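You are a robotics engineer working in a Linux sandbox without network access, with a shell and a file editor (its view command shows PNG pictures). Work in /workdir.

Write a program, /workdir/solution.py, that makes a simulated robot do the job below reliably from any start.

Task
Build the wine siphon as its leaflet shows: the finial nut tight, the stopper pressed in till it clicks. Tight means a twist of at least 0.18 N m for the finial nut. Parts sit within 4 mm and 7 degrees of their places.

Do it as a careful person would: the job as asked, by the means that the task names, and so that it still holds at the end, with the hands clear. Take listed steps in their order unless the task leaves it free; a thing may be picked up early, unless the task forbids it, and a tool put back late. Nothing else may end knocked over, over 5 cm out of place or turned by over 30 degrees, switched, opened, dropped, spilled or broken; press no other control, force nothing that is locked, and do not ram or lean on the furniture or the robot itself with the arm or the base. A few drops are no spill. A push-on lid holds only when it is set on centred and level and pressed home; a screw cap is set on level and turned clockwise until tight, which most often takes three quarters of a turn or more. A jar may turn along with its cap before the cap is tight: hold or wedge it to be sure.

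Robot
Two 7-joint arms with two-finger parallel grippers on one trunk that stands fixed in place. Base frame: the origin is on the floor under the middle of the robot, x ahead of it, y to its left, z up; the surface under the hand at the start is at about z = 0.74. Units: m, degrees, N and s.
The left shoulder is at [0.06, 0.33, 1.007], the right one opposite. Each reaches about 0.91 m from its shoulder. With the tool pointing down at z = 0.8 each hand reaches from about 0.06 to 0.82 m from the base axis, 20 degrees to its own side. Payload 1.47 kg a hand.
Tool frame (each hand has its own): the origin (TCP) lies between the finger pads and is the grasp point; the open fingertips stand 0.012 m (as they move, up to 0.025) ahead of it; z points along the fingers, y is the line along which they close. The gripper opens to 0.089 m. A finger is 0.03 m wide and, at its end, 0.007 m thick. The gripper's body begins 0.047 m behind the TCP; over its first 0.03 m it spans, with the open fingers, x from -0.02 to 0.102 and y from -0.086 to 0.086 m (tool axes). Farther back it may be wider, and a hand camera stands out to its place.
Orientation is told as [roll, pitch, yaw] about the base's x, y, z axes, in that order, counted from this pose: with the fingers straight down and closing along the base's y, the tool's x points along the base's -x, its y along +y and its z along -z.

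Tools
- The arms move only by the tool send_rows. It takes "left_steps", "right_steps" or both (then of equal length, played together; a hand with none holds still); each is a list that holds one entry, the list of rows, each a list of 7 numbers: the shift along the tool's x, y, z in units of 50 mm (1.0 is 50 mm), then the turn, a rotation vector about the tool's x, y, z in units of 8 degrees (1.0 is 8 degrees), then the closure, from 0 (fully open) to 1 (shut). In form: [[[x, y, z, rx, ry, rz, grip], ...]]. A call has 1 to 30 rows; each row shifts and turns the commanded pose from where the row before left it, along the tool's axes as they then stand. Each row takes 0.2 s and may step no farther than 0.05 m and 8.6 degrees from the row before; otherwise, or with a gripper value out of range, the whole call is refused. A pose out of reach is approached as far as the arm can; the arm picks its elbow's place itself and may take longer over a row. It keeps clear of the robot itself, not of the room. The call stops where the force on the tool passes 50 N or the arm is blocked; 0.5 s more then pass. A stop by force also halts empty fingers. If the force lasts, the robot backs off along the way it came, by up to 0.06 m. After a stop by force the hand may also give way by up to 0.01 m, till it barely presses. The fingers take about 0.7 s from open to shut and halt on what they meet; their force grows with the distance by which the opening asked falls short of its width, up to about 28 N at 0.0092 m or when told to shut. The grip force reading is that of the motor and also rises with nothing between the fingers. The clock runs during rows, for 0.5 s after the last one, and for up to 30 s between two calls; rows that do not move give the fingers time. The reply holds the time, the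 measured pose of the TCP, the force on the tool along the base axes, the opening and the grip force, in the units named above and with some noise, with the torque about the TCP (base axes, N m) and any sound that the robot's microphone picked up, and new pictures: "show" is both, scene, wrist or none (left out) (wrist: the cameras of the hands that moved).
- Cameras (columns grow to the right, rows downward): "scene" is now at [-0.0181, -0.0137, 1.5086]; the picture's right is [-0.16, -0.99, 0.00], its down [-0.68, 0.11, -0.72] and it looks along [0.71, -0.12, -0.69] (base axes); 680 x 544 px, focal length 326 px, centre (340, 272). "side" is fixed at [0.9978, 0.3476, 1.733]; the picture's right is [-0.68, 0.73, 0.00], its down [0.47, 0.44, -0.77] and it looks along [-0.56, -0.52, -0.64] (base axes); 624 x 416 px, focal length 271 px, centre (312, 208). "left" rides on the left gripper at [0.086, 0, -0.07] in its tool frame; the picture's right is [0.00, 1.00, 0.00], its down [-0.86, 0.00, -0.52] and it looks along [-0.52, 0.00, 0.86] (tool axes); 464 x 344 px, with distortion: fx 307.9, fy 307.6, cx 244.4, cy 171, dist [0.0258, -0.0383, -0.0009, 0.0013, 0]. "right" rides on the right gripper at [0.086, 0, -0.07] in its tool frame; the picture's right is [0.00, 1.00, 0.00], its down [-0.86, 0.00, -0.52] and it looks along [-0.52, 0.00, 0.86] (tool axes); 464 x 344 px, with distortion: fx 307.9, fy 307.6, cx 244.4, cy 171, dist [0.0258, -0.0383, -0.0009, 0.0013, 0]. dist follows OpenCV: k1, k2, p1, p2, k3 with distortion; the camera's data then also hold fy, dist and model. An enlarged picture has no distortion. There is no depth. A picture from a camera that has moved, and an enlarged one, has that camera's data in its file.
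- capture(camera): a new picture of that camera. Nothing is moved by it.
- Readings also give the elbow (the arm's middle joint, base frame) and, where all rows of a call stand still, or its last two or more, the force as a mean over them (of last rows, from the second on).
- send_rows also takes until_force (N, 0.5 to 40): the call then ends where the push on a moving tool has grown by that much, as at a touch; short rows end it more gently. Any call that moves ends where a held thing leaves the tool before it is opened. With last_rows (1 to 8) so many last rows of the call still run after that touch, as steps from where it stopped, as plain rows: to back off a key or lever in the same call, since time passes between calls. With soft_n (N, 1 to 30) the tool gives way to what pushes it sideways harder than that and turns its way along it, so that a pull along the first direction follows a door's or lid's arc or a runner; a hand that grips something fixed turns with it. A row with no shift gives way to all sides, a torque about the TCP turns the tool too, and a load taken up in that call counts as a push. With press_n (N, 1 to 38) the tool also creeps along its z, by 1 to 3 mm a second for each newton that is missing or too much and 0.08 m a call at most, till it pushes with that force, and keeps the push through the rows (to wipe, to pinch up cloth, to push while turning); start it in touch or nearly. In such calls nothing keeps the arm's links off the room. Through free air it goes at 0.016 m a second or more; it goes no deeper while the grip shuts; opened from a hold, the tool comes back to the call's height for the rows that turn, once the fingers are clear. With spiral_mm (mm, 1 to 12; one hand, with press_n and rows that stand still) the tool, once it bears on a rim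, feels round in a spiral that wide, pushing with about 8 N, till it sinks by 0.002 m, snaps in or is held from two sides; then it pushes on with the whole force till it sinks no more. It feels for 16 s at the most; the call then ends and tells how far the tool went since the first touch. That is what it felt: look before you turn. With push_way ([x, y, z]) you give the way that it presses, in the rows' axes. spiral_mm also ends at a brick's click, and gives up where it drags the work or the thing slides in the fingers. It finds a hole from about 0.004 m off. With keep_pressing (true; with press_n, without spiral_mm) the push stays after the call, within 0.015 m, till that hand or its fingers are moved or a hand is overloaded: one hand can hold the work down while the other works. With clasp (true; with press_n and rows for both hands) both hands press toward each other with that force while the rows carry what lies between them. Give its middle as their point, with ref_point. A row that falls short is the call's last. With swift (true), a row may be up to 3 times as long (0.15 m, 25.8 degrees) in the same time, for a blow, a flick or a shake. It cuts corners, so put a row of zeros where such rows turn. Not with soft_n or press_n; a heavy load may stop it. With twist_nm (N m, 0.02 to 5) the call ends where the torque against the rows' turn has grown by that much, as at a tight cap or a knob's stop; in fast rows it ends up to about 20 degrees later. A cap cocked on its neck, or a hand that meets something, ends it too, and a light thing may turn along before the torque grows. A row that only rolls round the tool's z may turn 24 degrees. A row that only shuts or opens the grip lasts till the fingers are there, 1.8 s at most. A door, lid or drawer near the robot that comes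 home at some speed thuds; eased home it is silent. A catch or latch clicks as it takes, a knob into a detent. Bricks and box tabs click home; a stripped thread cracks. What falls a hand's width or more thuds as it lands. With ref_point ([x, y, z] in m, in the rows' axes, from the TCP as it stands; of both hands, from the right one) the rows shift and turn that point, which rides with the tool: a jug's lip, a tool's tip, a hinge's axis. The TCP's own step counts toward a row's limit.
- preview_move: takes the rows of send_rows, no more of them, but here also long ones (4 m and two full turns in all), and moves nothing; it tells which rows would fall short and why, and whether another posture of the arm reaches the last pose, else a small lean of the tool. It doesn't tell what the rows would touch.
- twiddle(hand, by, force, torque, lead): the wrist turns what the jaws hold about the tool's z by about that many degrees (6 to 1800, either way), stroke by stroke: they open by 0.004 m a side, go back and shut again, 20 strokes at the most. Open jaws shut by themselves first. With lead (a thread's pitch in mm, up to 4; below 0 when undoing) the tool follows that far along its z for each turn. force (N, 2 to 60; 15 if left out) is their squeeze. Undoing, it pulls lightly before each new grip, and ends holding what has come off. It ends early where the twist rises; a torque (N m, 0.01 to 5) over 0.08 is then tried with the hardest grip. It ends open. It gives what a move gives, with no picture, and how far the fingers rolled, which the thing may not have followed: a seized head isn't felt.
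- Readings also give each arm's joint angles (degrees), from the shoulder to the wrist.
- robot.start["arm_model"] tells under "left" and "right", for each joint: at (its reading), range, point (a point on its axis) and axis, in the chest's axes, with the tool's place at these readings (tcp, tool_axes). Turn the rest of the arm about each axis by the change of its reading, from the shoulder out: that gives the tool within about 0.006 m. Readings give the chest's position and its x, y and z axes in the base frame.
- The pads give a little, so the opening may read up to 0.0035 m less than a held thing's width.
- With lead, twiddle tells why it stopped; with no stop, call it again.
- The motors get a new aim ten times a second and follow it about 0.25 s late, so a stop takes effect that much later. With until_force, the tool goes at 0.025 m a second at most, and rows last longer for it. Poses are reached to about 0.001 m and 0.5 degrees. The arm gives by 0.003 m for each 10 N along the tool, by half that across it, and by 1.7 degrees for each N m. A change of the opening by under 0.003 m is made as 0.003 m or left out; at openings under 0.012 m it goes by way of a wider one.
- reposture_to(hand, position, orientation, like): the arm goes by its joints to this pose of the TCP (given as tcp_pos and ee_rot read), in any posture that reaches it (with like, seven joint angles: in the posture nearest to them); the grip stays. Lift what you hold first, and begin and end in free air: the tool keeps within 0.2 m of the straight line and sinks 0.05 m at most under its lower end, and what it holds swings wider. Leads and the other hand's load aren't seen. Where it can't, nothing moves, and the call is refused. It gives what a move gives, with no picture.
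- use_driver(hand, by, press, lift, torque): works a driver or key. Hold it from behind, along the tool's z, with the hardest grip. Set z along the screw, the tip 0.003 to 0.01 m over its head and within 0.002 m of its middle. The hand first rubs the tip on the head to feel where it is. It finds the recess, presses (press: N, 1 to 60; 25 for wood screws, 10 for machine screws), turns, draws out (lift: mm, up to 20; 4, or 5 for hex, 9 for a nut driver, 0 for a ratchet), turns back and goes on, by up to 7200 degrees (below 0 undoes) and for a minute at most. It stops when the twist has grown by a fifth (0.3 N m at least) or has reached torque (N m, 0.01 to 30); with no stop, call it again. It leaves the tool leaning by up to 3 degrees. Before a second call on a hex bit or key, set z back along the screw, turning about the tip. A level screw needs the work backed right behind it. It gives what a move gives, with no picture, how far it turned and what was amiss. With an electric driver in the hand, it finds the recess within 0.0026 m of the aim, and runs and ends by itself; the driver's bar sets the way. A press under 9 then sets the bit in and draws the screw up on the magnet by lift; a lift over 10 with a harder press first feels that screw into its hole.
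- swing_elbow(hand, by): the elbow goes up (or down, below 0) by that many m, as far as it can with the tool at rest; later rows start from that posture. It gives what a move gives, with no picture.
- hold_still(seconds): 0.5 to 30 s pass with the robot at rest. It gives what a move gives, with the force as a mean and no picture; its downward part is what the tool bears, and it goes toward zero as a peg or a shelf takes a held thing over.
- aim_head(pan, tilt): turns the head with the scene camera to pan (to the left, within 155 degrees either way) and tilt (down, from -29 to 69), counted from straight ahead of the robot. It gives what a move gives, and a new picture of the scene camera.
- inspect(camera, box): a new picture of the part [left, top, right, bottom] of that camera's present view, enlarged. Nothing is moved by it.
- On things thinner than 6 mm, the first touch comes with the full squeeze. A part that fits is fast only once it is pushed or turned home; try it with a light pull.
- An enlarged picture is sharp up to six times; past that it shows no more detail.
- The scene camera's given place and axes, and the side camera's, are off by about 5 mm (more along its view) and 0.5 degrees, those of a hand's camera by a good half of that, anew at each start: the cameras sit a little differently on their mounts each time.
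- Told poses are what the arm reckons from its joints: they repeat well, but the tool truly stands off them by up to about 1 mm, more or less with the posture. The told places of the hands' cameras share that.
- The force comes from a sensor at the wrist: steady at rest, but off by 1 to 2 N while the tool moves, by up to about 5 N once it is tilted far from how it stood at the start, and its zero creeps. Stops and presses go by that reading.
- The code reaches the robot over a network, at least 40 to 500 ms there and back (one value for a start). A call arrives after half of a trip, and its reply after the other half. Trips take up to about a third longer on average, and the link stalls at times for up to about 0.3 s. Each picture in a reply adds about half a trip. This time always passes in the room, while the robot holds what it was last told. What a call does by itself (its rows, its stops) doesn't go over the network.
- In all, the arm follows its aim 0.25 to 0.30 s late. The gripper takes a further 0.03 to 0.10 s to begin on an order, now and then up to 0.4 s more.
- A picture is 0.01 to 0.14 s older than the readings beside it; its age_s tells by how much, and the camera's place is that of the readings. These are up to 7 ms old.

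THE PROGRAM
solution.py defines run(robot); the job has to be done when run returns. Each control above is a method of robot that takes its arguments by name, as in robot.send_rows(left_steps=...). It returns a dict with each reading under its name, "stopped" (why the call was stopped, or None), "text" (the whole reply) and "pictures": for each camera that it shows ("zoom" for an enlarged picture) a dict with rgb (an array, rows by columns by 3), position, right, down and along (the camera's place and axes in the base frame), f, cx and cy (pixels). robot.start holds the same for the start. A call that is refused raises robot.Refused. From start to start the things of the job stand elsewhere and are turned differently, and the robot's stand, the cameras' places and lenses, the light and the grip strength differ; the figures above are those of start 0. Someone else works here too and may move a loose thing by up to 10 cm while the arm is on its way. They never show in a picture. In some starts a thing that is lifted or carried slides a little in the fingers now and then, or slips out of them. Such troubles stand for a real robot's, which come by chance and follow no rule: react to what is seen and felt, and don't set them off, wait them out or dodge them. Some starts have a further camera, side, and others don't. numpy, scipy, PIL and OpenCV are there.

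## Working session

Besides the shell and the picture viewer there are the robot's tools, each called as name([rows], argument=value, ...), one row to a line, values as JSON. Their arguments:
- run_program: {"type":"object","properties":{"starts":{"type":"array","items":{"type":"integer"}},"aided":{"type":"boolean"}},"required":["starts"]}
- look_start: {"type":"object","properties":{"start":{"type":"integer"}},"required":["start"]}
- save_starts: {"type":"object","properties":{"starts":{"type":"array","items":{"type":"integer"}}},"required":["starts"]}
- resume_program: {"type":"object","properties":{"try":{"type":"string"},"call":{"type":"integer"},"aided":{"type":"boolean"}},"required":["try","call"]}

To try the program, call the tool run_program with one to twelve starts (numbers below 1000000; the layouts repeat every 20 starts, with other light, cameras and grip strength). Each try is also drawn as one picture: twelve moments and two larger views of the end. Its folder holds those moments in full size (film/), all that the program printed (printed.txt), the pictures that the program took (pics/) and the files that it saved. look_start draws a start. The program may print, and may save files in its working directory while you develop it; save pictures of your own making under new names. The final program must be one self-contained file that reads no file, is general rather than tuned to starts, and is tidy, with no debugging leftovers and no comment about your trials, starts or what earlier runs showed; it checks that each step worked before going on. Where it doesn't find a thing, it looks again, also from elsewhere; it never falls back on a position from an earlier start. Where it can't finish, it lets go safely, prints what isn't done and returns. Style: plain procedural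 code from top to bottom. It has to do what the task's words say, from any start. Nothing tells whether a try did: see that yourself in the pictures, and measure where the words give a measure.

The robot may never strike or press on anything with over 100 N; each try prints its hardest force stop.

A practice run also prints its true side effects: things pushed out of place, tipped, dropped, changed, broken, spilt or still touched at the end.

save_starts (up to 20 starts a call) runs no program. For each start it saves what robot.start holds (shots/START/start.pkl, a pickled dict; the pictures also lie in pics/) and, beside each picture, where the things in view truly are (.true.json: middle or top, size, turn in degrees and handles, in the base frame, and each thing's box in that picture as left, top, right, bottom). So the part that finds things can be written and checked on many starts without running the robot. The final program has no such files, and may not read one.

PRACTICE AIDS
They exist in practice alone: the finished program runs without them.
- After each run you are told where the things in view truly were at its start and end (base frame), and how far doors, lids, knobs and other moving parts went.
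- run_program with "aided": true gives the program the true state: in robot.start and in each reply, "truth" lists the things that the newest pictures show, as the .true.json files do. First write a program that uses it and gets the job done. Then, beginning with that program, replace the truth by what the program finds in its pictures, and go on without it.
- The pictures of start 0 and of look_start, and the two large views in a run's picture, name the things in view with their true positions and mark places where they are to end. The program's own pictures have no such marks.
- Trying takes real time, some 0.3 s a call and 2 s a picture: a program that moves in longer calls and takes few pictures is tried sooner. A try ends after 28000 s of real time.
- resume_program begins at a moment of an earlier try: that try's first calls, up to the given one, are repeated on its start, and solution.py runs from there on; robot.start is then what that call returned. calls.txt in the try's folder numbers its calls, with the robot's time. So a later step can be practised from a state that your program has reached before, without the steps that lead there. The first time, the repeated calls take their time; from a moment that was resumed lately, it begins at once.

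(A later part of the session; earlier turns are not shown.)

```bash
cd /workdir/dev; cat src/00_head.py; cat src/40_plan.py
```

```text
"""Builds the wine siphon, part by part in the order of its leaflet.

The hand cameras find each part by the outline of its shape. A part is looked at again just
before it is taken, measured in the fingers together with its seat, lowered by feel, and
looked at once more after it is let go.
"""
import itertools
import math
from collections import namedtuple

import cv2
import numpy as np
from numpy.lib.stride_tricks import sliding_window_view
from scipy import fft
from scipy.spatial.transform import Rotation


class Trouble(Exception):
    """A step has not worked."""


TABLE = 0.74
SIDE = {'left': 1, 'right': -1}
STATE = {}      # the robot, its newest reply, the map of the table and how the present step has gone
ARMS = {}       # for each hand: its commanded pose and closure, its camera's offset and what it holds
PLACES = {}     # for each thing that stands somewhere: its pose as last seen
RIDERS = {'foot': [], 'holder': []}     # the parts that are built, and those that wait in the holder
LOST = set()    # the things that are no longer where they were seen
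RANDOM = np.random.default_rng(1)


# ---------------------------------------------------------------- poses

def turn(x=0.0, y=0.0, z=0.0):
    """The rotation by a rotation vector given in degrees."""
    return Rotation.from_rotvec([x, y, z], degrees=True).as_matrix()


def pose(place=(0, 0, 0), axes=np.eye(3)):
    matrix = np.eye(4)
    matrix[:3, :3], matrix[:3, 3] = axes, place
    return matrix


def carry(where, points):
    return np.asarray(points) @ where[:3, :3].T + where[:3, 3]


def heading(vector):
    return math.degrees(math.atan2(vector[1], vector[0]))


def angle_between(a, b):
    return math.degrees(math.atan2(np.linalg.norm(np.cross(a, b)), np.dot(a, b)))


def wrap(angle, period=360):
    return (angle + period / 2) % period - period / 2


def tool_pose(stance):
    """A stance is x, y, z, yaw and pitch; with pitch above 0 the camera's side is the low one."""
    return pose(stance[:3], turn(z=stance[3]) @ turn(y=-stance[4]) @ np.diag([-1.0, 1.0, -1.0]))


def raised(stance, by):
    return np.asarray(stance) + [0, 0, by, 0, 0]


# ---------------------------------------------------------------- planning

FOREARM = np.array([(along, across, 0.17 * along - 0.06) for along in np.arange(-0.03, 0.28, 0.03)
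                    for across in np.arange(-0.12, 0.13, 0.03) if abs(across) < 0.1 + 0.1 * along])


def wound_by(hand, stance):
    return SIDE[hand] * (stance[3] - bearing(hand, stance))


def strain(hand, stance):
    """0 for a stance well within the arm's range, 1 near its limit."""
    tool = tool_pose(stance)
    back = shoulder(hand) - carry(tool, [0, 0, -0.247])
    along = back @ tool[:3, 2]
    stretch = math.hypot(along, np.linalg.norm(back - along * tool[:3, 2]) - 0.076)
    across = max(-SIDE[hand] * stance[1], SIDE[hand] * back[1] - 0.33)
    return max(0, (stretch - 0.56) / 0.075, (0.25 - math.hypot(*back[:2])) / 0.08, (across - 0.12) / 0.09,
               (abs(wound_by(hand, stance) - 157) - 115) / 25)


def forearm_points(hand, tool):
    """Points under the wrist and under all ways that the forearm may take from there."""
    wrist = carry(tool, [0, 0, -0.247])
    back = shoulder(hand) - wrist
    inward = back - back @ tool[:3, 2] * tool[:3, 2]
    return carry(pose(wrist + 0.076 * inward / np.linalg.norm(inward), turn(z=heading(back))), FOREARM)


def room(hand, stance, maps, points):
    """How far the hand could sink from a stance before its fingers, its body or the forearm came too near something."""
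    tool = tool_pose(stance)
    return min(clearance(maps[0], carry(tool, points[0])), clearance(maps[1], carry(tool, points[1])) - 0.006,
               clearance(maps[2], forearm_points(hand, tool)))


def vantage(hand, stance, rise, tilts=(1,)):
    """A stance over the given one, as high and as nearly upright as the arm's range and the room allow."""
    maps, points = height_map(ARMS[hand]['holds']), hand_points(WIDEST * (1 - ARMS[hand]['closure']))
    for tilt, share in itertools.product(tilts, (1, 0.7, 0.4)):
        above = raised(stance, rise * share) * [1, 1, 1, 1, tilt]
        if strain(hand, above) <= 1 and room(hand, above, maps, points) > 0.005:
            break
    return above


def lacking(hand, stance, maps, points):
    """How far a stance has to be raised for the points and the forearm to pass well over everything."""
    tool = tool_pose(stance)
    return max(0, 0.02 - clearance(maps[2], np.vstack([carry(tool, points), forearm_points(hand, tool)])))


def route(hand, start, goal, maps, points):
    """Stances from start to goal that keep the points over everything and the arm in range, or None."""
    def drawn_in(stance):
        reach = stance[:2] - shoulder(hand)[:2]
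        return np.array([*(shoulder(hand)[:2] + reach * 0.45 / np.linalg.norm(reach)), *stance[2:]])

    limit = max(1, strain(hand, start), strain(hand, goal)) + 0.1
    for corners in ([start, goal], [start, drawn_in(start), drawn_in(goal), goal]):
        way = np.vstack([np.linspace(a, b, math.ceil(max(abs(b - a) / [0.012, 0.012, 0.03, 5, 4])) + 2)
                         for a, b in zip(corners, corners[1:])])
        way[:, 2] += [lacking(hand, stance, maps, points) for stance in way]
        way[:, 2] = np.minimum(np.maximum.accumulate(way[:, 2]), np.maximum.accumulate(way[::-1, 2])[::-1])
        if max(strain(hand, stance) for stance in way) <= limit:
            return np.vstack([way, goal])
    return None


def in_reach(hand, stances):
    """Asks the robot whether the hand can follow these stances from where it is."""
    way = np.vstack([ARMS[hand]['stance'], stances])
    marks = np.cumsum(np.r_[0, np.linalg.norm(np.diff(way, axis=0) / [1, 1, 1, 250, 100], axis=1) + 1e-6])
    stances = along_way(way, marks, np.linspace(0, marks[-1], 31)[1:])
    rows = rows_through(ARMS[hand]['aim'], stances, ARMS[hand]['closure'])
    try:
        text = STATE['robot'].preview_move(**{hand + '_steps': [rows]})['text']
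    except STATE['robot'].Refused:
        return True
    if 'fall short' in text: note('preview', text[text.index('fall short'):][:200])
    return 'fall short' not in text


def leans(where, yaw):
    """How far a part's axis leans along a heading, and how far across it."""
    along, across, up = where[:3, 2] @ turn(z=yaw)
    return math.degrees(math.atan2(along, up)), math.degrees(math.asin(min(1, abs(across))))


def pad_spot(name, grip, *holds):
    """The point of the tool that meets the grip's point, with the pads' corners clear in each pose and pitch."""
    across, back = np.meshgrid(np.arange(-11, 11.1, 0.5), np.arange(0, 14, 0.25))
    merit = np.minimum(back, 0.35 * (15.5 - abs(across))) + 0.01 * back
    for where, pitch in holds:
        below, lean = grip.point[2] - grip.lowest, math.radians(pitch)
        if not (name in DROOPS and upright(where) or near_seat(name, where)):
            below = carry(where, grip.point)[2] - TABLE - 0.0025
        merit[15.5 * abs(math.sin(lean)) - across * math.sin(lean) + back * math.cos(lean) > below * 1000] = -1
    best = merit.argmax()
    spot = np.array([across.flat[best] / 1000, 0, finger_reach(grip.width) - back.flat[best] / 1000])
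    return spot if merit.flat[best] > 1 else None


def stance_at(point, spot, yaw, pitch):
    """The stance that brings a spot of the tool to a point."""
    return np.array([*(point - tool_pose([0, 0, 0, yaw, pitch])[:3, :3] @ spot), yaw, pitch])


def fouls(name, grip, where, stance):
    """Tells whether some other piece of a part would meet the fingers or the gripper's body."""
    x, y, z = carry(np.linalg.inv(tool_pose(stance)) @ where, SHAPES[name][0][:, 0]).T
    between = (abs(x) < 0.015) & (z < finger_reach(grip.width) - 0.002)
    return z.min() < -0.044 or abs(y[between]).max(initial=0) > grip.width / 2 + 0.004


def load_points(name, held):
    """A held part as points in the tool's frame. The post may slide down as far as its stud."""
    corners = SHAPES[name][0][:, 0]
    return carry(held, np.vstack([corners, corners - [0, 0, 0.04 * (name == 'post')]]))


def facing(where):
    """The heading of a standing part's x axis, or of a lying part's bottom."""
    return heading(where[:3, 0] if on_end(where) else -where[:3, 2])


def top_over_pads(name, grip, stance):
    lowest = carry(tool_pose(stance), hand_points(grip.width)[0])[:, 2].min()
    return carry(PLACES[name], SHAPES[name][1])[..., 2].max() - lowest


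def seat_of(name):
    seat = SEATS[name]
    base = PLACES[seat.parent] if seat.parent in ('foot', *RIDERS['foot']) else seat_of(seat.parent)
    return pose(carry(base, seat.mouth) - [0, 0, seat.depth], turn(z=facing(PLACES['foot']) + SEAT_YAWS.get(name, 0)))


def near_seat(name, where):
    return np.linalg.norm(where[:3, 3] - seat_of(name)[:3, 3]) < 0.015


def slots_of(name):
    return [PLACES['holder'] @ IN_HOLDER[name]] if name in IN_HOLDER else []


def in_slot(name, where):
    return any(abs(slot - where)[:3, 3].max() < 0.005 and tilt_of(where) < 10 for slot in slots_of(name))


def depth_at(name, goal):
    """How deep a part goes in on its way to goal."""
    return SEATS[name].depth if near_seat(name, goal) else 0.052 * in_slot(name, goal)


def tip_stance(point, yaw, pitch):
    """The stance that sets the lowest part of the shut fingertips on a point."""
    return stance_at(point, [np.clip(pitch / 500, -0.014, 0.014), 0, finger_reach(0)], yaw, pitch)


def rate(hand, stance, maps, points, rise, stroke=0):
    """Winds a stance into the wrist's range and tells how awkward it is, with room to rise and to turn."""
    stance[3] += SIDE[hand] * (wrap(wound_by(hand, stance) - 157) + 157 - wound_by(hand, stance))
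    effort = max(strain(hand, stance - [0, 0, 0, stroke, 0]), strain(hand, raised(stance, rise)))
    if effort > 1.13 or room(hand, stance, maps, points) < 0:
        return math.inf, stance
    tight = clearance(maps[2], carry(tool_pose(stance), points[1])) < 0.015
    return effort ** 2 + 2 * (effort > 1) + 0.5 * tight + abs(wound_by(hand, stance) - 60) / 600, stance


def options(name, grip, where, goal, maps):
    """Plans to take a part where it is and to set it at goal, the best first."""
    points, screwing = hand_points(grip.opening), name == 'nut' and near_seat(name, goal)
    step = {'arm': 180, 'leaf': 90, 'post': 90}.get(name, 15) if on_end(where) else 180
    extras = [0] if screwing else [0, 11, -11, 22, -22, 33, -33, 44, -44]
    rise, plans, ends = depth_at(name, goal) + 0.03, [], {}
    for hand, offset, extra in itertools.product(SIDE, range(0, 360, step), extras):
        along, across = leans(where, facing(where) + offset)
        onto = facing(goal) + (180 if upside_down(where) and name not in PERIODS else offset)
        tipping = 4 * round(wrap(along - leans(goal, onto)[0]) / 4)
        pitch = extra - tipping / (1 if screwing else 2)
        if across > (20 if name in PERIODS else 8) or max(abs(pitch), abs(pitch + tipping)) > 57:
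            continue
        spot = pad_spot(name, grip, (where, pitch), (goal, pitch + tipping))
        if spot is None:
            continue
        grasp = stance_at(carry(where, grip.point), spot, facing(where) + offset, pitch)
        first, grasp = rate(hand, grasp, maps, points, 0.07)
        if first == math.inf or fouls(name, grip, where, grasp):
            continue
        first += abs(pitch) / 30 + across / 20
        first += sum(0.3 + 0.3 * (abs(yaw - grasp[3]) < 40) for tried, yaw in STATE['failed'] if tried == hand)
        for spin in range(0, 360, PERIODS.get(name, 15) if on_end(goal) else 360):
            key = hand, round(onto + spin) % 360, pitch + tipping, *spot
            if key not in ends:
                release = stance_at(carry(goal, grip.point), spot, onto + spin, pitch + tipping)
                ends[key] = rate(hand, release, maps, points, rise, 100 * screwing)
            second, release = ends[key]
            if second < math.inf:
                cost = first + second + abs(release[3] - grasp[3]) / 600 + 0.6 * (name in PERIODS and spin > 0)
                plans.append(Plan(cost, hand, grip, spot, grasp, release))
    return sorted(plans, key=lambda plan: plan.cost)
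```

```bash
cd /workdir/dev; cat src/50_steps.py | sed -n 1,380p
```

```text
# ---------------------------------------------------------------- looking around

def look(hand):
    rows, columns = STATE['robot'].start['pictures'][hand]['rgb'].shape[:2]
    picture = STATE['robot'].inspect(camera=hand, box=[0, 0, columns, rows])['pictures']['zoom']
    tool = measured_pose(hand)
    if ARMS[hand]['holds']:
        PLACES[ARMS[hand]['holds']] = tool @ ARMS[hand]['held']
    return view_of(picture, hand, tool, float(reading(hand, 'finger_gap')))


def lookout(hand, x, y, z):
    side = SIDE[hand]
    return np.array([x, y, z, side * max(0, side * bearing(hand, [x, y, z]) + 25), 0])


def moving_points(hand):
    """The hand, as it is and as it is told to open, and what it holds, in the tool's frame."""
    arm = ARMS[hand]
    points = [*hand_points(float(reading(hand, 'finger_gap'))), *hand_points(WIDEST * (1 - arm['closure']))]
    return np.vstack([*points, load_points(arm['holds'], arm['held'])] if arm['holds'] else points)


def holding(hand):
    """Tells whether the fingers are still as far apart as when they closed on their part."""
    return abs(reading(hand, 'finger_gap') - ARMS[hand]['gap']) < 0.002


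def check_hold(hand):
    if ARMS[hand]['holds'] and not holding(hand):
        raise Trouble(f"the {ARMS[hand]['holds']} has slipped")


def travel(hand, goal):
    """Takes the hand, with what it holds, over everything to a stance."""
    arm = ARMS[hand]
    start = arm['stance']
    if 'foreign' not in STATE or np.all(abs(goal - start) < [0.012, 0.012, 1, 8, 5]):
        high = max(goal[2], start[2])
        way = np.array([raised(start, high - start[2]), raised(goal, high - goal[2]), goal])
    else:
        way = route(hand, start, goal, height_map(arm['holds']), moving_points(hand))
    if way is None:
        raise Trouble(f'the {hand} hand finds no way to {np.round(goal, 3)}')
    if way[0, 2] > start[2] + 0.02:
        move(hand, way[0], pace=0.01 if arm['holds'] else 0.03)
        check_hold(hand)
    move(hand, way, pace=0.02 if arm['holds'] else 0.03)
    check_hold(hand)


def park(hand):
    """Takes the hand to its own side, high over the table, with the arm in its usual posture."""
    goal = lookout(hand, 0.33, 0.42 * SIDE[hand], TABLE + 0.32)
    if abs(ARMS[hand]['stance'] - goal).max() < 0.01:
        return
    if 'foreign' not in STATE:
        goal[3] += 360 * round((ARMS[hand]['stance'][3] - goal[3]) / 360)
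    travel(hand, goal)
    if abs(reading(hand, 'joint angles') - POSTURE).max() > 35:
        note('reposture', hand, reading(hand, 'joint angles'))
        call('reposture_to', hand=hand, position=goal[:3].tolist(), orientation=[0, 0, wrap(goal[3])], like=POSTURE)
        adopt_measured(hand)


def overview(spots):
    """Pictures of the table from these spots of either hand."""
    views = {hand: [] for hand in SIDE}
    for hand in SIDE:
        ARMS[hand]['closure'] = 0.0
        park(hand)
    for hand, side in SIDE.items():
        for x, y, height in spots:
            travel(hand, lookout(hand, x, y * side, TABLE + height))
            views[hand].append(look(hand))
        park(hand)
        if not PLACES:
            calibrate(hand, views[hand])
    return views['left'] + views['right']


def views_around(place, height):
    """Three pictures of a place on the table, from different sides."""
    hand, other = ('left', 'right') if place[1] > 0 else ('right', 'left')
    park(other)
    ARMS[hand]['closure'] = 0.0
    maps, points, views = height_map(), moving_points(hand), []
    for turned in (0, 55, 110):
        stance = lookout(hand, *place, TABLE + height) + [0, 0, 0, SIDE[hand] * turned, 0]
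        reach = place - 0.04 * turn(z=stance[3])[:2, 0] - shoulder(hand)[:2]
        stance[:2] = shoulder(hand)[:2] + reach * np.clip(np.linalg.norm(reach), 0.25, 0.62) / np.linalg.norm(reach)
        travel(hand, raised(stance, lacking(hand, stance, maps, points)))
        views.append(look(hand))
    return views


def survey():
    """Finds the foot, the holder and the loose parts, and what else is in the way."""
    views, spare, bare = overview(LOOKOUTS[0]), LOOKOUTS[1:], None
    for name in ('foot', 'holder', 'cork', 'arm', 'cup', 'leaf', 'dish', 'nut'):
        if name == 'holder':
            STATE['wood'] = wood_tint(views)
            bare = bare_wood(views)
            PLACES.update(IN_HOLDER, holder=pose())
            RIDERS['holder'] += IN_HOLDER
        while not find(name, views, bare):
            if not spare:
                raise Trouble(f'the {name} is not to be seen')
            views += overview(spare.pop(0))
            bare = None if bare is None else bare_wood(views)
    for hand in SIDE:
        calibrate_depth(hand, views)
    STATE['top'] = table_top(views)
    chart(views)


def spotted(name, views, places, least):
    """Searches the views for a thing. A part may also have dropped into its seat, or back into the holder."""
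    if name in RIDERS:
        return find(name, views, bare_wood(views), least=0.4)
    seats = [seat_of(name) @ DROOPS.get(name, pose())] if SEATS[name].parent in ('foot', *RIDERS['foot']) else []
    if not find_fallen(name, views, places, slots_of(name) + seats, least):
        return False
    RIDERS['holder'] += [name] * in_slot(name, PLACES[name])
    return True


def search(name):
    """Finds a lost thing: around its last place, or else around the likeliest one on the whole table."""
    last = PLACES[name]
    for spots, least in ((None, 0.75), (LOOKOUTS[0], 0.75), (None, 0.6), (LOOKOUTS[1], 0.6)):
        record(name, last)
        if spots and not spotted(name, overview(spots), TILES, least):
            continue
        for _ in range(3):
            place = centre_of(name, PLACES[name])[:2]
            views = views_around(place, 0.25)
            if not spotted(name, views, [place], least):
                break
            found = centre_of(name, PLACES[name])
            if np.linalg.norm(found[:2] - place) < 0.045:
                chart(views)
                if name in OVERTURNS and found[2] < TABLE + 0.05:       # Only a close look tells which way up it is.
                    spotted(name, views_around(found[:2], 0.09), [found[:2]], least)
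                return
    raise Trouble(f'the {name} is not to be seen')


def miss(name):
    LOST.add(name)
    raise Trouble(f'the {name} is not where it should be')


def refit(name, views, spread, about=(0, 0, 0), axes=np.eye(3)):
    """Measures a thing near its recorded place, turning it about a point of its own. Gives its pose and the share."""
    others = [mesh[1] for mesh in scenery(name, *RIDERS.get(name, ()))]
    where, share = fit(views, with_riders(name), PLACES[name], spread, others, pose(carry(PLACES[name], about), axes))
    note('refit', name, round(share, 2), ((carry(where, about) - carry(PLACES[name], about)) * 1000).round(1), Rotation.from_matrix(where[:3, :3] @ PLACES[name][:3, :3].T).as_rotvec(degrees=True).round(1))
    return where, share


def adjust(name, views, spread, about=(0, 0, 0)):
    """Corrects the place of a part that rests in another thing. Tells whether it showed there."""
    where, share = refit(name, views, spread, about)
    if share > SEEN:
        PLACES[name] = where
    return share > SEEN


def confirm(name, views):
    """Updates the place of a thing on the table. It is missed if the last view should show it and doesn't."""
    outline, _ = outline_points(placed(SHAPES[name], PLACES[name]), views[-1]['camera'][:3, 3], 0.003, [])
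    if name in RIDERS and in_frame(views[-1], project(views[-1], outline)).mean() < 0.3:
        return
    keyed = name in PERIODS or not on_end(PLACES[name])
    spread = np.array([3, 3, 0, 0, 0, keyed * 0.25 / abs(SHAPES[name][1]).max()])
    about = GRIPS[name][0].point if name in GRIPS else (0, 0, 0)
    where, share = refit(name, views[-1:], spread, about)
    if share < SEEN:
        miss(name)
    if len(views) > 1:
        joint, joint_share = refit(name, views, spread / 2, about)
        where = joint if joint_share > 0.8 * share else where
    record(name, where)


# ---------------------------------------------------------------- taking a part

def settle(hand, stance):
    """Brings the hand exactly to a stance nearby. Gives the offset that its aim needs for that."""
    offset = np.zeros(5)
    for _ in range(4):
        move(hand, stance + offset, pace=0.01)
        error = stance_error(hand, stance)
        if np.linalg.norm(error[:2]) < 0.0005:
            break
        offset += error * [1, 1, 0, 0, 0]
    return offset


def choose(name, goal, grips):
    """The best plan to move a part to goal that the arm can follow, with the other hand out of the way."""
    for hand in SIDE:
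        if abs(reading(hand, 'joint angles')[2]) > 60:
            park(hand)
    maps = height_map(name)
    for plan in (plan for grip in grips for plan in options(name, grip, PLACES[name], goal, maps)[:40]):
        hand, points = plan.hand, np.vstack(hand_points(plan.grip.opening))
        there = route(hand, ARMS[hand]['stance'], plan.grasp, maps, points)
        points = np.vstack([points, load_points(name, np.linalg.inv(tool_pose(plan.grasp)) @ PLACES[name])])
        onward = route(hand, plan.grasp, raised(plan.release, depth_at(name, goal) + 0.015), maps, points)
        if there is not None and onward is not None:
            park('left' if hand == 'right' else 'right')
            if in_reach(hand, np.vstack([there, onward, plan.release])):
                STATE['tried'] = hand, plan.grasp[3]
                note('plan', name, hand, plan.grasp.round(3), plan.release.round(3), (plan.spot * 1000).round(1), plan.grip.point, plan.grip.opening)
                return plan
    return None


def approach(name, plan):
    """Looks at a part from above and from close by. Gives the stance that grips it."""
    hand, grip, planned = plan.hand, plan.grip, PLACES[name]
    base = 'holder' if name in RIDERS['holder'] else 'foot' if near_seat(name, planned) else None
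    hover = top_over_pads(name, grip, plan.grasp) + 0.012
    ARMS[hand]['closure'] = 1 - grip.opening / WIDEST
    stance, views = plan.grasp, []
    for close in (False, True):
        travel(hand, raised(stance, hover) if close else vantage(hand, raised(stance, hover), 0.06, (0, 0.5, 1)))
        views.append(look(hand))
        confirm(base or name, views)
        if base and not adjust(name, views, (0.7, 0.7, 0, 0.3, 0.3, name in PERIODS), grip.point) and close:
            miss(name)
        turned = wrap(facing(PLACES[name]) - facing(planned))
        stance = stance_at(carry(PLACES[name], grip.point), plan.spot, plan.grasp[3] + turned, plan.grasp[4])
        if np.linalg.norm(stance[:2] - plan.grasp[:2]) > 0.012 or abs(turned) > 15:
            miss(name)
    return stance + settle(hand, raised(stance, hover))


def feel(hand, way, pace, limit):
    """A slow move that ends at a touch. Tells whether there was one."""
    stopped = follow(hand, way, pace, until_force=limit)
    if stopped and 'as much as was asked' not in stopped:
        raise Trouble(f'the {hand} hand was stopped: {stopped}')
    return bool(stopped)


def take(name, plan):
    """Grips a part, and notes how it sits in the fingers."""
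    hand, grip, arm = plan.hand, plan.grip, ARMS[plan.hand]
    stance = approach(name, plan)
    for limit in (4, 5):
        if not feel(hand, raised(stance, -0.0006), 0.004, limit):
            break
    if stance_error(hand, stance)[2] < -0.0025:
        raise Trouble(f'the hand touched something on its way to the {name}')
    if arm['stance'][2] > stance[2] + 0.0001:
        move(hand, raised(arm['stance'], 0.001))
    gap = set_grip(hand, 0)
    note('gripped', name, gap, (stance_error(hand, stance) * [1000, 1000, 1000, 1, 1]).round(1), reading(hand, 'joint angles').round(), reading(hand, 'elbow').round(2))
    if abs(gap - grip.width) > 0.004:
        raise Trouble(f'the fingers closed to {gap * 1000:.0f} mm on the {name}')
    # The pads centre the part, turn its axis into their plane and lie flat on its faces.
    axes = tool_pose(stance)[:3, :3].T @ PLACES[name][:3, :3]
    across = turn(z=heading(axes[1]) - wrap(heading(axes[1]), 90) * (name in PERIODS))[:, 0]
    held = pose(axes=axes @ Rotation.align_vectors([axes[1]], [across])[0].as_matrix())
    middle = carry(np.linalg.inv(measured_pose(hand)) @ PLACES[name], grip.point)
    held[:3, 3] = middle * [1, 0, 1] - carry(held, grip.point)
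    arm.update(holds=name, grip=grip, gap=gap, held=held, taken=held, origin=(stance, PLACES[name]))
    unlist(name)


def measure_held(hand, view):
    """Updates how the part sits in the fingers, where it may have slid down or swung."""
    arm = ARMS[hand]
    name, point = arm['holds'], arm['grip'].point
    PLACES[name] = view['tool'] @ arm['taken']
    where, share = refit(name, [view], (0.4, 0.3, 0.4, 0.5, 1, 0.5), point, view['tool'][:3, :3])
    share -= 100 * max(0, np.linalg.norm(carry(where, point) - carry(PLACES[name], point)) - 0.0008)
    for spread in ((0.7, 0.3, 4, 0.7, 1.5, 0.7), (0.7, 0.3, 4, 1, 7, 1), (1, 0.3, 10, 1.5, 16, 1.5)):
        if share < 0.75:
            slid, slid_share = refit(name, [view], spread, point, turn(z=arm['stance'][3]))
            slid_share -= 0.004 * angle_between(slid[:3, 2], PLACES[name][:3, 2])
            if slid_share > share + 0.1: note('SLID', name)
            if slid_share > share + 0.1:
                where, share, arm['taken'] = slid, slid_share, np.linalg.inv(view['tool']) @ slid
    if share < 0.25:
        raise Trouble(f'the {name} does not show in the fingers')
    PLACES[name], arm['held'] = where, np.linalg.inv(view['tool']) @ where


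# ---------------------------------------------------------------- setting a part down

def aligned(hand, near, goal):
    """The stance near a planned one that puts what the hand holds at goal."""
    name, held = ARMS[hand]['holds'], ARMS[hand]['held']
    stance = np.array([0, 0, 0, near[3], wrap(leans(tool_pose(np.zeros(5)) @ held, 0)[0] - leans(goal, near[3])[0])])
    if name in PERIODS and upright(goal):
        stance[3] += wrap(facing(goal) - facing(tool_pose(stance) @ held), PERIODS[name])
    stance[:3] = goal[:3, 3] - (tool_pose(stance) @ held)[:3, 3]
    return stance


def lower(hand, stance, depth, slack, push):
    """Lowers the hand by feel from just over a mouth, giving way sideways. Tells how far it stays above the stance."""
    arm, offset = ARMS[hand], settle(hand, raised(stance, max(depth, slack) + 0.004))
    calm, short = reading(hand, 'wrist_force'), -math.inf
    for limit in (3, 3.5, (3.5 + push) / 2, max(push, 3.5)):
        aim = raised(stance + offset, -0.006)
        if not feel(hand, [[*aim[:2], *arm['stance'][2:]], aim], 0.002, limit):
            note('lower', limit, False)
            break
        short, force = -stance_error(hand, stance)[2], reading(hand, 'wrist_force') - calm
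        note('lower', limit, True, round(short * 1000, 1), force.round(1))
        if short < slack / 2 or (short > depth - 0.001 and limit > 3):
            break
        offset[:2] += np.clip(force[:2] * 0.0005, -0.001, 0.001)
        if arm['holds'] == 'arm' and slack < short < depth / 2:     # Its hub binds on the post if its ring hangs low.
            stance = aligned(hand, stance, tool_pose(stance) @ arm['held'] @ pose(axes=turn(y=-2.5)))
            note('rock')
            move(hand, raised(stance + offset, short), pace=0.002)
    return short


def stud_place(view):
    """Where the stud's tip is. The post has play in its socket, so the foot alone does not tell."""
    guess = PLACES['foot'] @ pose([0, -0.049, 0.016])
    where, share = fit([view], STUD, guess, (1, 1, 0, 0, 0, 0), [mesh[1] for mesh in scenery('post', 'nut')], size=0.01)
    note('stud', round(share, 2), ((where - seat_of('nut'))[:2, 3] * 1000).round(1))
    return (where if share > 0.45 else seat_of('nut'))[:2, 3]


def line_up(hand, name, release):
    """Carries the held part over its seat and measures both. Gives the stance that seats it."""
    seat, views = SEATS[name], []
    for close in (False, True):
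        stance = raised(aligned(hand, release, seat_of(name)), seat.depth + 0.011)
        travel(hand, stance if close else vantage(hand, stance, 0.04))
        views.append(look(hand))
        measure_held(hand, views[-1])
        confirm('foot', views)
        if seat.parent != 'foot':
            adjust(seat.parent, views, (1, 1, 0, 0.3, 0.3, seat.parent in PERIODS), seat.mouth)
    STATE['axes'].append(seat_of('dish')[:2, 3])
    goal = seat_of(name)
    if name == 'nut':
        goal[:2, 3] = stud_place(views[0])
    if name == 'arm':       # Its ring may sag in the fingers.
        goal = goal @ pose(axes=turn(y=-1.5))
    stance = aligned(hand, release, goal)
    if name == 'nut' and (abs(stance[4]) > 3.5 or np.linalg.norm(stance[:2] - goal[:2, 3]) > 0.0025):
        raise Trouble('the nut has slid off the middle of the fingers')
    return stance


def insert(hand, name, release):
    """Lowers the held part into its seat. Where it lands on the rim, it is measured anew and tried all around."""
    seat, rims = SEATS[name], []
    for radius, count in ((0, 1), (0, 1), (0.0014, 5), (0.0026, 7)):
        stance = line_up(hand, name, release)
        for angle in np.arange(count) * 2 * math.pi / count:
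            note('insert', name)
            aside = [radius * math.cos(angle), radius * math.sin(angle), 0, 0, 0]
            short = lower(hand, stance + aside, seat.depth, seat.slack, seat.push)
            check_hold(hand)
            if short < -0.005:
                LOST.update(RIDERS['foot'][-1:] if name in DROOPS else ())
                raise Trouble(f'nothing bears the {name}')
            if short < seat.slack and stance[2] + short < max(rims, default=math.inf) - 0.002:
                return
            rims.append(stance[2] + short)
            move(hand, raised(ARMS[hand]['stance'], max(seat.depth - short, 0) + 0.005), pace=0.005)
    raise Trouble(f'the {name} does not go into its place')


def centre(hand, name):
    """Shifts the held part within the play of its seat, so that the stack stays over the dish."""
    tool, axes = measured_pose(hand), np.array(STATE['axes'])
    axis = np.median(axes[np.linalg.norm(axes - axes[-1], axis=1) < 0.006], axis=0)
```

```bash
cd /workdir/dev; cat src/50_steps.py | sed -n 380,742p
```

```text
    axis = np.median(axes[np.linalg.norm(axes - axes[-1], axis=1) < 0.006], axis=0)
    off = axis - carry(tool @ ARMS[hand]['held'], ARMS[hand]['grip'].point)[:2]
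    shift = off * min(0.8, PLAY[name] / (np.linalg.norm(off) + 1e-9))
    note('centre', name, (off * 1000).round(1))
    if np.linalg.norm(shift) > 0.0005:
        settle(hand, stance_of(tool, ARMS[hand]['stance'][3]) + [*shift, 0.0004, 0, 0])


def let_go(hand):
    """Opens the fingers a little and lifts them straight up, clear of what they held."""
    arm = ARMS[hand]
    name, arm['holds'] = arm['holds'], None
    PLACES[name] = measured_pose(hand) @ arm['held']
    set_grip(hand, arm['grip'].opening)
    move(hand, raised(arm['stance'], top_over_pads(name, arm['grip'], arm['stance']) + 0.03), pace=0.01)


def leave_at(hand, goal):
    """Lets go of a part that rests at goal."""
    name = ARMS[hand]['holds']
    let_go(hand)
    PLACES[name] = goal
    RIDERS['holder'] += [name] * in_slot(name, goal)


def set_down(hand, release, goal):
    """Sets what the hand holds on the table or into the holder."""
    name = ARMS[hand]['holds']
    travel(hand, raised(aligned(hand, release, goal), depth_at(name, goal) + 0.025))
    measure_held(hand, look(hand))
    if lower(hand, aligned(hand, release, goal), depth_at(name, goal), 0.005, 5) < -0.005:
        raise Trouble(f'nothing bears the {name}')
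    leave_at(hand, goal)


def put_back(hand):
    """Takes a part back to where it came from, however far it has slid in the fingers."""
    arm, tool = ARMS[hand], measured_pose(hand)
    name, (stance, origin) = arm['holds'], arm['origin']
    depth = depth_at(name, origin) + 0.02
    if not holding(hand):
        length = SHAPES[name][1][..., 2].max()
        hanging = pose(tool[:3, 3] - [0, 0, length + 0.02])
        arm.update(gap=reading(hand, 'finger_gap'), held=np.linalg.inv(tool) @ hanging)
        depth += length - (carry(origin, arm['grip'].point)[2] - origin[2, 3])
    if np.any(abs(arm['stance'] - stance) > [0.003, 0.003, 1, 3, 3]):
        travel(hand, raised(stance, depth))
    lower(hand, stance, min(depth, arm['stance'][2] - stance[2]) - 0.004, 0.005, 5)
    leave_at(hand, origin)


def overturned(name):
    return name in OVERTURNS and upside_down(PLACES[name])


def free_places(name, rest):
    """Poses for a part on bare table, the best first: roomy, near the part and away from the foot."""
    clear = STATE['free'] & (height_map(name)[0] <= 0)
    margins = cv2.distanceTransform(clear.astype(np.uint8), cv2.DIST_L2, 5) * CELL
    from_part, from_foot = (np.linalg.norm(CELLS - PLACES[thing][:2, 3], axis=2) for thing in (name, 'foot'))
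    merit = 4 * np.minimum(margins, 0.09) + 2 * np.minimum(from_foot, 0.24) - from_part - CELLS[..., 0]
    merit[margins < 0.03] = -math.inf
    needed = 0.035 if overturned(name) and not on_end(rest) else 0.018
    for _ in range(8):
        spot = CELLS[np.unravel_index(merit.argmax(), GRID)]
        merit[np.linalg.norm(CELLS - spot, axis=2) < 0.06] = -math.inf
        for yaw in range(0, 360, 30) if name in PERIODS or not on_end(rest) else [0]:
            where = pose([*spot, TABLE], turn(z=yaw)) @ rest
            if margins[cells_under(carry(where, SHAPES[name][0][:, 0]))].min() > needed:
                yield where


def drag(name):
    """Slides a part that no hand can take towards bare table, under the shut fingertips."""
    maps, points, corners = height_map(name), hand_points(0), carry(PLACES[name], SHAPES[name][0][:, 0])
    crowding = cv2.GaussianBlur(np.clip(maps[0] + 0.03 * ~STATE['free'], 0, 0.06), (0, 0), 12)
    crowding += 0.1 * (maps[0] > corners[:, 2].min() - TABLE + 0.005)
    way = min((0.045 * turn(z=yaw)[:, 0] for yaw in range(0, 360, 15)),
              key=lambda way: sum(crowding[cells_under(corners + way * share)].mean() for share in (0.2, 0.5, 1)))
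    tops, found = np.unique(corners[corners[:, 2] > corners[:, 2].max() - 0.003].round(3), axis=0), []
    for hand, top, yaw, pitch in itertools.product(SIDE, tops[::len(tops) // 8 + 1], range(0, 360, 20), (0, 40, -40)):
        cost, stance = rate(hand, tip_stance(top, yaw, pitch), maps, points, 0.05)
        if cost < math.inf:
            cost += abs(pitch) / 30 + 10 * np.linalg.norm(top - centre_of(name, PLACES[name]) - 0.3 * way)
            found.append((cost + rate(hand, stance + [*way, 0, 0], maps, points, 0.05)[0], hand, stance))
    cost, hand, stance = min(found, key=lambda option: option[0], default=(math.inf, None, None))
    LOST.add(name)
    if cost == math.inf or name in RIDERS['holder'] or corners[:, 2].min() > TABLE + 0.022:
        raise Trouble(f'no hand can take the {name}')
    STATE['tried'] = hand, stance[3]
    note('drag', name, hand, stance.round(3), way.round(3))
    park('left' if hand == 'right' else 'right')
    ARMS[hand]['closure'] = 1.0
    travel(hand, raised(stance, 0.02))
    if feel(hand, raised(stance, -0.008), 0.0015, 3):
        start = raised(stance_of(measured_pose(hand), stance[3]), -0.0012)
        feel(hand, [start, start + [*way, 0, 0]], 0.003, 12)
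    move(hand, raised(ARMS[hand]['stance'], 0.03), pace=0.01)


def easiest_places(name, grip, rest, move_for):
    """Free places for a part, ranked by how easily the grip makes the move that goes with each."""
    maps, ranked = height_map(name), []
    for rank, goal in enumerate(free_places(name, rest)):
        ranked += [(plan.cost + 0.005 * rank, rank, goal) for plan in options(name, grip, *move_for(goal), maps)[:1]]
    return [goal for _, _, goal in sorted(ranked)[:30]]


def tipped(name):
    """The pose over the table from which a part that lay upside down does not fall back."""
    _, tilt, height = OVERTURNS[name]
    return pose([0, 0, height]) @ resting(name, turn(y=tilt))


def turn_over(name, grip):
    """Tips a part that lies upside down past its edge and lets it sink onto the table. Tells whether a hand could."""
    for goal in easiest_places(name, grip, tipped(name), lambda goal: (PLACES[name], goal)):
        plan = choose(name, goal, [grip])
        if plan:
            take(name, plan)
            travel(plan.hand, raised(plan.release, 0.015))
            feel(plan.hand, plan.release, 0.002, 3)
            LOST.add(name)
            let_go(plan.hand)
            return True
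    return False


def next_pose(name, where):
    """Where a part goes from a stopover."""
    if upright(where):
        return seat_of(name)
    if upside_down(where):
        return pose([*where[:2, 3], TABLE], turn(z=facing(where) + 180)) @ tipped(name)
    return slots_of(name)[0] if name in TOPPLING else pose([*where[:2, 3], TABLE])


def stopovers(name, grip):
    """Poses from which the grip can take a part further, the best first: standing, or else lying."""
    yield from slots_of(name) * (name in TOPPLING and name not in RIDERS['holder'])
    for tilt in RESTS[name][-1:] if overturned(name) else RESTS[name][name in TOPPLING:2]:
        yield from easiest_places(name, grip, resting(name, turn(y=tilt)), lambda goal: (goal, next_pose(name, goal)))


def relay(name):
    """Moves a part that cannot go straight to its seat."""
    maps, grips = height_map(name), OVERTURNS[name][:1] if overturned(name) else GRIPS[name]
    fitting = [grip for grip in grips if options(name, grip, PLACES[name], PLACES[name], maps)]
    if fitting and overturned(name) and turn_over(name, grips[0]):
        return
    for goal in stopovers(name, grips[0]) if fitting else ():
        plan = choose(name, goal, fitting)
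        if plan:
            take(name, plan)
            set_down(plan.hand, plan.release, goal)
            travel(plan.hand, vantage(plan.hand, ARMS[plan.hand]['stance'], 0.02, (0, 0.5, 1)))
            confirm('holder' if name in RIDERS['holder'] else name, [look(plan.hand)])
            return
    drag(name)


# ---------------------------------------------------------------- making parts fast

def screw(hand):
    """Turns the nut that the hand holds on the stud until it is tight."""
    arm = ARMS[hand]
    start, rolled = np.array([*PLACES['nut'][:2, 3], *arm['stance'][2:4], 0]), 0
    for _ in range(8):
        reply = call('twiddle', hand=hand, by=540, lead=1.0, torque=0.26)
        stopped, rolled = reply['stopped'] or '', rolled + reply['fingers rolled']
        STATE['turns'] += reply['fingers rolled'] / 360
        if 'torque asked for' in stopped and STATE['turns'] < 3:
            call('twiddle', hand=hand, by=-360 * (STATE['turns'] + 1), lead=-1.0)
            stopped = 'it jams, with nothing to clamp yet'
        arm['closure'] = 1.0 if holding(hand) else 1 - float(reading(hand, 'finger_gap')) / WIDEST
        adopt_measured(hand)
        note('twiddle', rolled, stopped, reading(hand, 'finger_gap'), ((arm['stance'] - start) * [1000, 1000, 1000, 1, 1]).round(1))
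        if 'nothing' in stopped:
            raise Trouble(f'the nut does not run on its thread: {stopped}')
        if 'torque asked for' in stopped:
            arm['held'] = np.linalg.inv(measured_pose(hand)) @ pose([0, 0, -THREAD]) @ seat_of('nut')
            return True
        move(hand, raised(start, -min(rolled / 360000, THREAD)), pace=0.002)
    return False


def clicked():
    return 'snap' in STATE['heard'] or 'click' in STATE['heard']


def press(hand):
    """Pushes straight down in small steps until the stopper clicks, and takes the push off again."""
    calm, start = reading(hand, 'wrist_force'), stance_of(measured_pose(hand), ARMS[hand]['stance'][3])
    for _ in range(30):
        drift = stance_error(hand, start)
        if clicked() or reading(hand, 'wrist_force')[2] - calm[2] > 33 or drift[2] > 0.005:
            break
        if follow(hand, raised(ARMS[hand]['stance'], -0.0013) + drift * [0.7, 0.7, 0, 0, 0], pace=0.0015):
            break
    note('press', (reading(hand, 'wrist_force') - calm).round(1), (stance_error(hand, start) * [1000, 1000, 1000, 1, 1]).round(1), clicked())
    move(hand, stance_of(measured_pose(hand), start[3]), pace=0.002)
    return clicked()


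def press_with_tips(hand):
    """Presses the stopper home with the shut fingertips."""
    set_grip(hand, 0)
    lower(hand, tip_stance(carry(PLACES['stopper'], [0, 0, 0.025]), *ARMS[hand]['stance'][3:]), 0, 0.005, 3)
    press(hand)
    move(hand, raised(ARMS[hand]['stance'], 0.04), pace=0.01)
    set_grip(hand, GRIPS['stopper'][0].opening)
    return clicked()


# ---------------------------------------------------------------- the steps of the leaflet

def in_seat(name):
    where, seat = PLACES[name], seat_of(name)
    off = where[:3, 3] - seat[:3, 3]
    return (np.linalg.norm(off[:2]) < MAY_STRAY.get(name, 0.0036) and -0.01 < off[2] < SEATS[name].slack + 0.001
            and tilt_of(where) < MAY_LEAN.get(name, 4.5)
            and abs(wrap(facing(where) - facing(seat), PERIODS.get(name, 1))) < 6)


def shows_at_seat(name, hand, sunk=0.0):
    """Measures a part that should rest in its seat, from a second side if it seems not to. Tells whether it shows."""
    expected = pose([0, 0, -sunk]) @ seat_of(name) @ DROOPS.get(name, pose())
    keyed, loose = 3 * (name in PERIODS), 2 * (name in DROOPS)
    views = [look(hand)]
    while True:
        PLACES[name] = expected
        near, share = refit(name, views, (1, 1, 0.2 + loose / 3, 0.7 + loose, 0.7 + loose, keyed))
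        far, far_share = refit(name, views, (2, 2, 5, 5, 5, keyed))
        PLACES[name] = far if far_share > share + 0.06 else near
        note('sits', name, round(max(share, far_share), 2), ((PLACES[name] - expected)[:3, 3] * 1000).round(1), round(angle_between(PLACES[name][:3, 2], [0, 0, 1]), 1), in_seat(name))
        if in_seat(name) and share > 0.48:
            PLACES[name] = near
            return True
        if len(views) > 1:
            return max(share, far_share) > 0.45
        sides = [raised(ARMS[hand]['stance'], 0.02) + [0, 0, 0, by, 0] for by in (40, -40, 20, -20)]
        travel(hand, min(sides, key=lambda stance: max(0.7, strain(hand, stance))))
        views.append(look(hand))


def clear_hand(hand):
    """Puts back what the hand still holds. An empty hand is lifted clear, and what has left it counts as lost."""
    arm = ARMS[hand]
    name, gap = arm['holds'], set_grip(hand, WIDEST * (1 - arm['closure']))
    if name and arm['closure'] == 1 and gap > 0.004:
        put_back(hand)
        return
    if name:
        PLACES[name], arm['holds'], STATE['fallen'] = measured_pose(hand) @ arm['held'], None, name
        LOST.add(name)
    if gap > 0.004:
        set_grip(hand, min(WIDEST, gap + 0.015))
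    follow(hand, vantage(hand, arm['stance'], 0.06), pace=0.01)
    adopt_measured(hand)
    if name and np.linalg.norm(arm['stance'][:2] - seat_of(name)[:2, 3]) < 0.03:
        set_grip(hand, WIDEST)
        travel(hand, vantage(hand, arm['stance'], 0, (0, 0.5, 1)))
        if shows_at_seat(name, hand):
            LOST.remove(name)


def stand_up(name):
    """One try at standing a lying part on the table. Tells whether it stands."""
    if not upright(PLACES[name]):
        relay(name)
    return upright(PLACES[name])


def add_part(name):
    """One try at a step of the leaflet. Tells whether the part is fast in its place afterwards."""
    if in_seat(name) and name not in ('nut', 'stopper'):
        return True
    plan = choose(name, seat_of(name), GRIPS[name][:2])
    if not plan:
        relay(name)
        return False
    if name == 'post' and STATE.pop('fallen', None) == 'post':
        LOST.add('cup')     # It may have been struck, and under the arm it will be out of reach.
        return False
    hand = plan.hand
    take(name, plan)
    if not in_seat(name):
        insert(hand, name, plan.release)
        PLACES[name] = measured_pose(hand) @ ARMS[hand]['held']
        STATE.update(turns=0, heard='')
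    fast = screw(hand) if name == 'nut' else press(hand) if name == 'stopper' else True
    if name in PLAY:
        centre(hand, name)
    let_go(hand)
    if not shows_at_seat(name, hand, THREAD * (name == 'nut' and fast)):
        miss(name)
    if name == 'stopper' and in_seat(name) and not fast:
        fast = press_with_tips(hand) and shows_at_seat(name, hand)
    return fast and in_seat(name)


def unbuilt():
    return [name for name in SEATS if name not in RIDERS['foot']]


def build_up_to(name):
    """One try at the first step that is still to do. Tells whether the given part is built."""
    part = unbuilt()[0]
    if add_part(part):
        RIDERS['foot'].append(part)
    return name in RIDERS['foot']


def persist(step, name):
    """Tries a step until it has worked, clearing the hand after each mishap. Tells whether it has."""
    STATE['failed'], mishap = [], False
    for _ in range(12):
        try:
            if mishap:
                clear_hand(STATE['tried'][0])
                STATE['failed'] += [] if LOST else [STATE['tried']]
            mishap = False
            for thing in sorted(LOST):
                search(thing)
                LOST.remove(thing)
            if step(name):
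                return True
        except Trouble as trouble:
            print(f'Trying again, as {trouble}.')
            note('TROUBLE', name, trouble)
            mishap = True
    return False


def build():
    survey()
    persist(stand_up, 'nut')
    for name in SEATS:
        if not persist(build_up_to, name):
            raise Trouble(f'the {unbuilt()[0]} could not be set in its place')
        if name == 'nut':
            PLACES.update({part: seat_of(part) for part in DROOPS})


def run(robot):
    STATE.update(robot=robot, reply=robot.start, top=True, tried=('right', 0), axes=[], heard='', turns=0)
    for hand in SIDE:
        ARMS[hand] = dict(closure=0.0, mount=pose(), holds=None)
        adopt_measured(hand)
    try:
        build()
    except Trouble as trouble:
        print(f'Giving up, as {trouble}.')
    for hand in sorted(SIDE, key=lambda hand: hand != STATE['tried'][0]):
        for _ in range(3):
            try:
                if ARMS[hand]['holds']:
                    clear_hand(hand)
                park(hand)
                break
            except Trouble as trouble:
                print(f'While clearing the {hand} hand, {trouble}.')
    print('Not done: ' + ', '.join(unbuilt()) + '.' if unbuilt() else 'The siphon is built.')
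```

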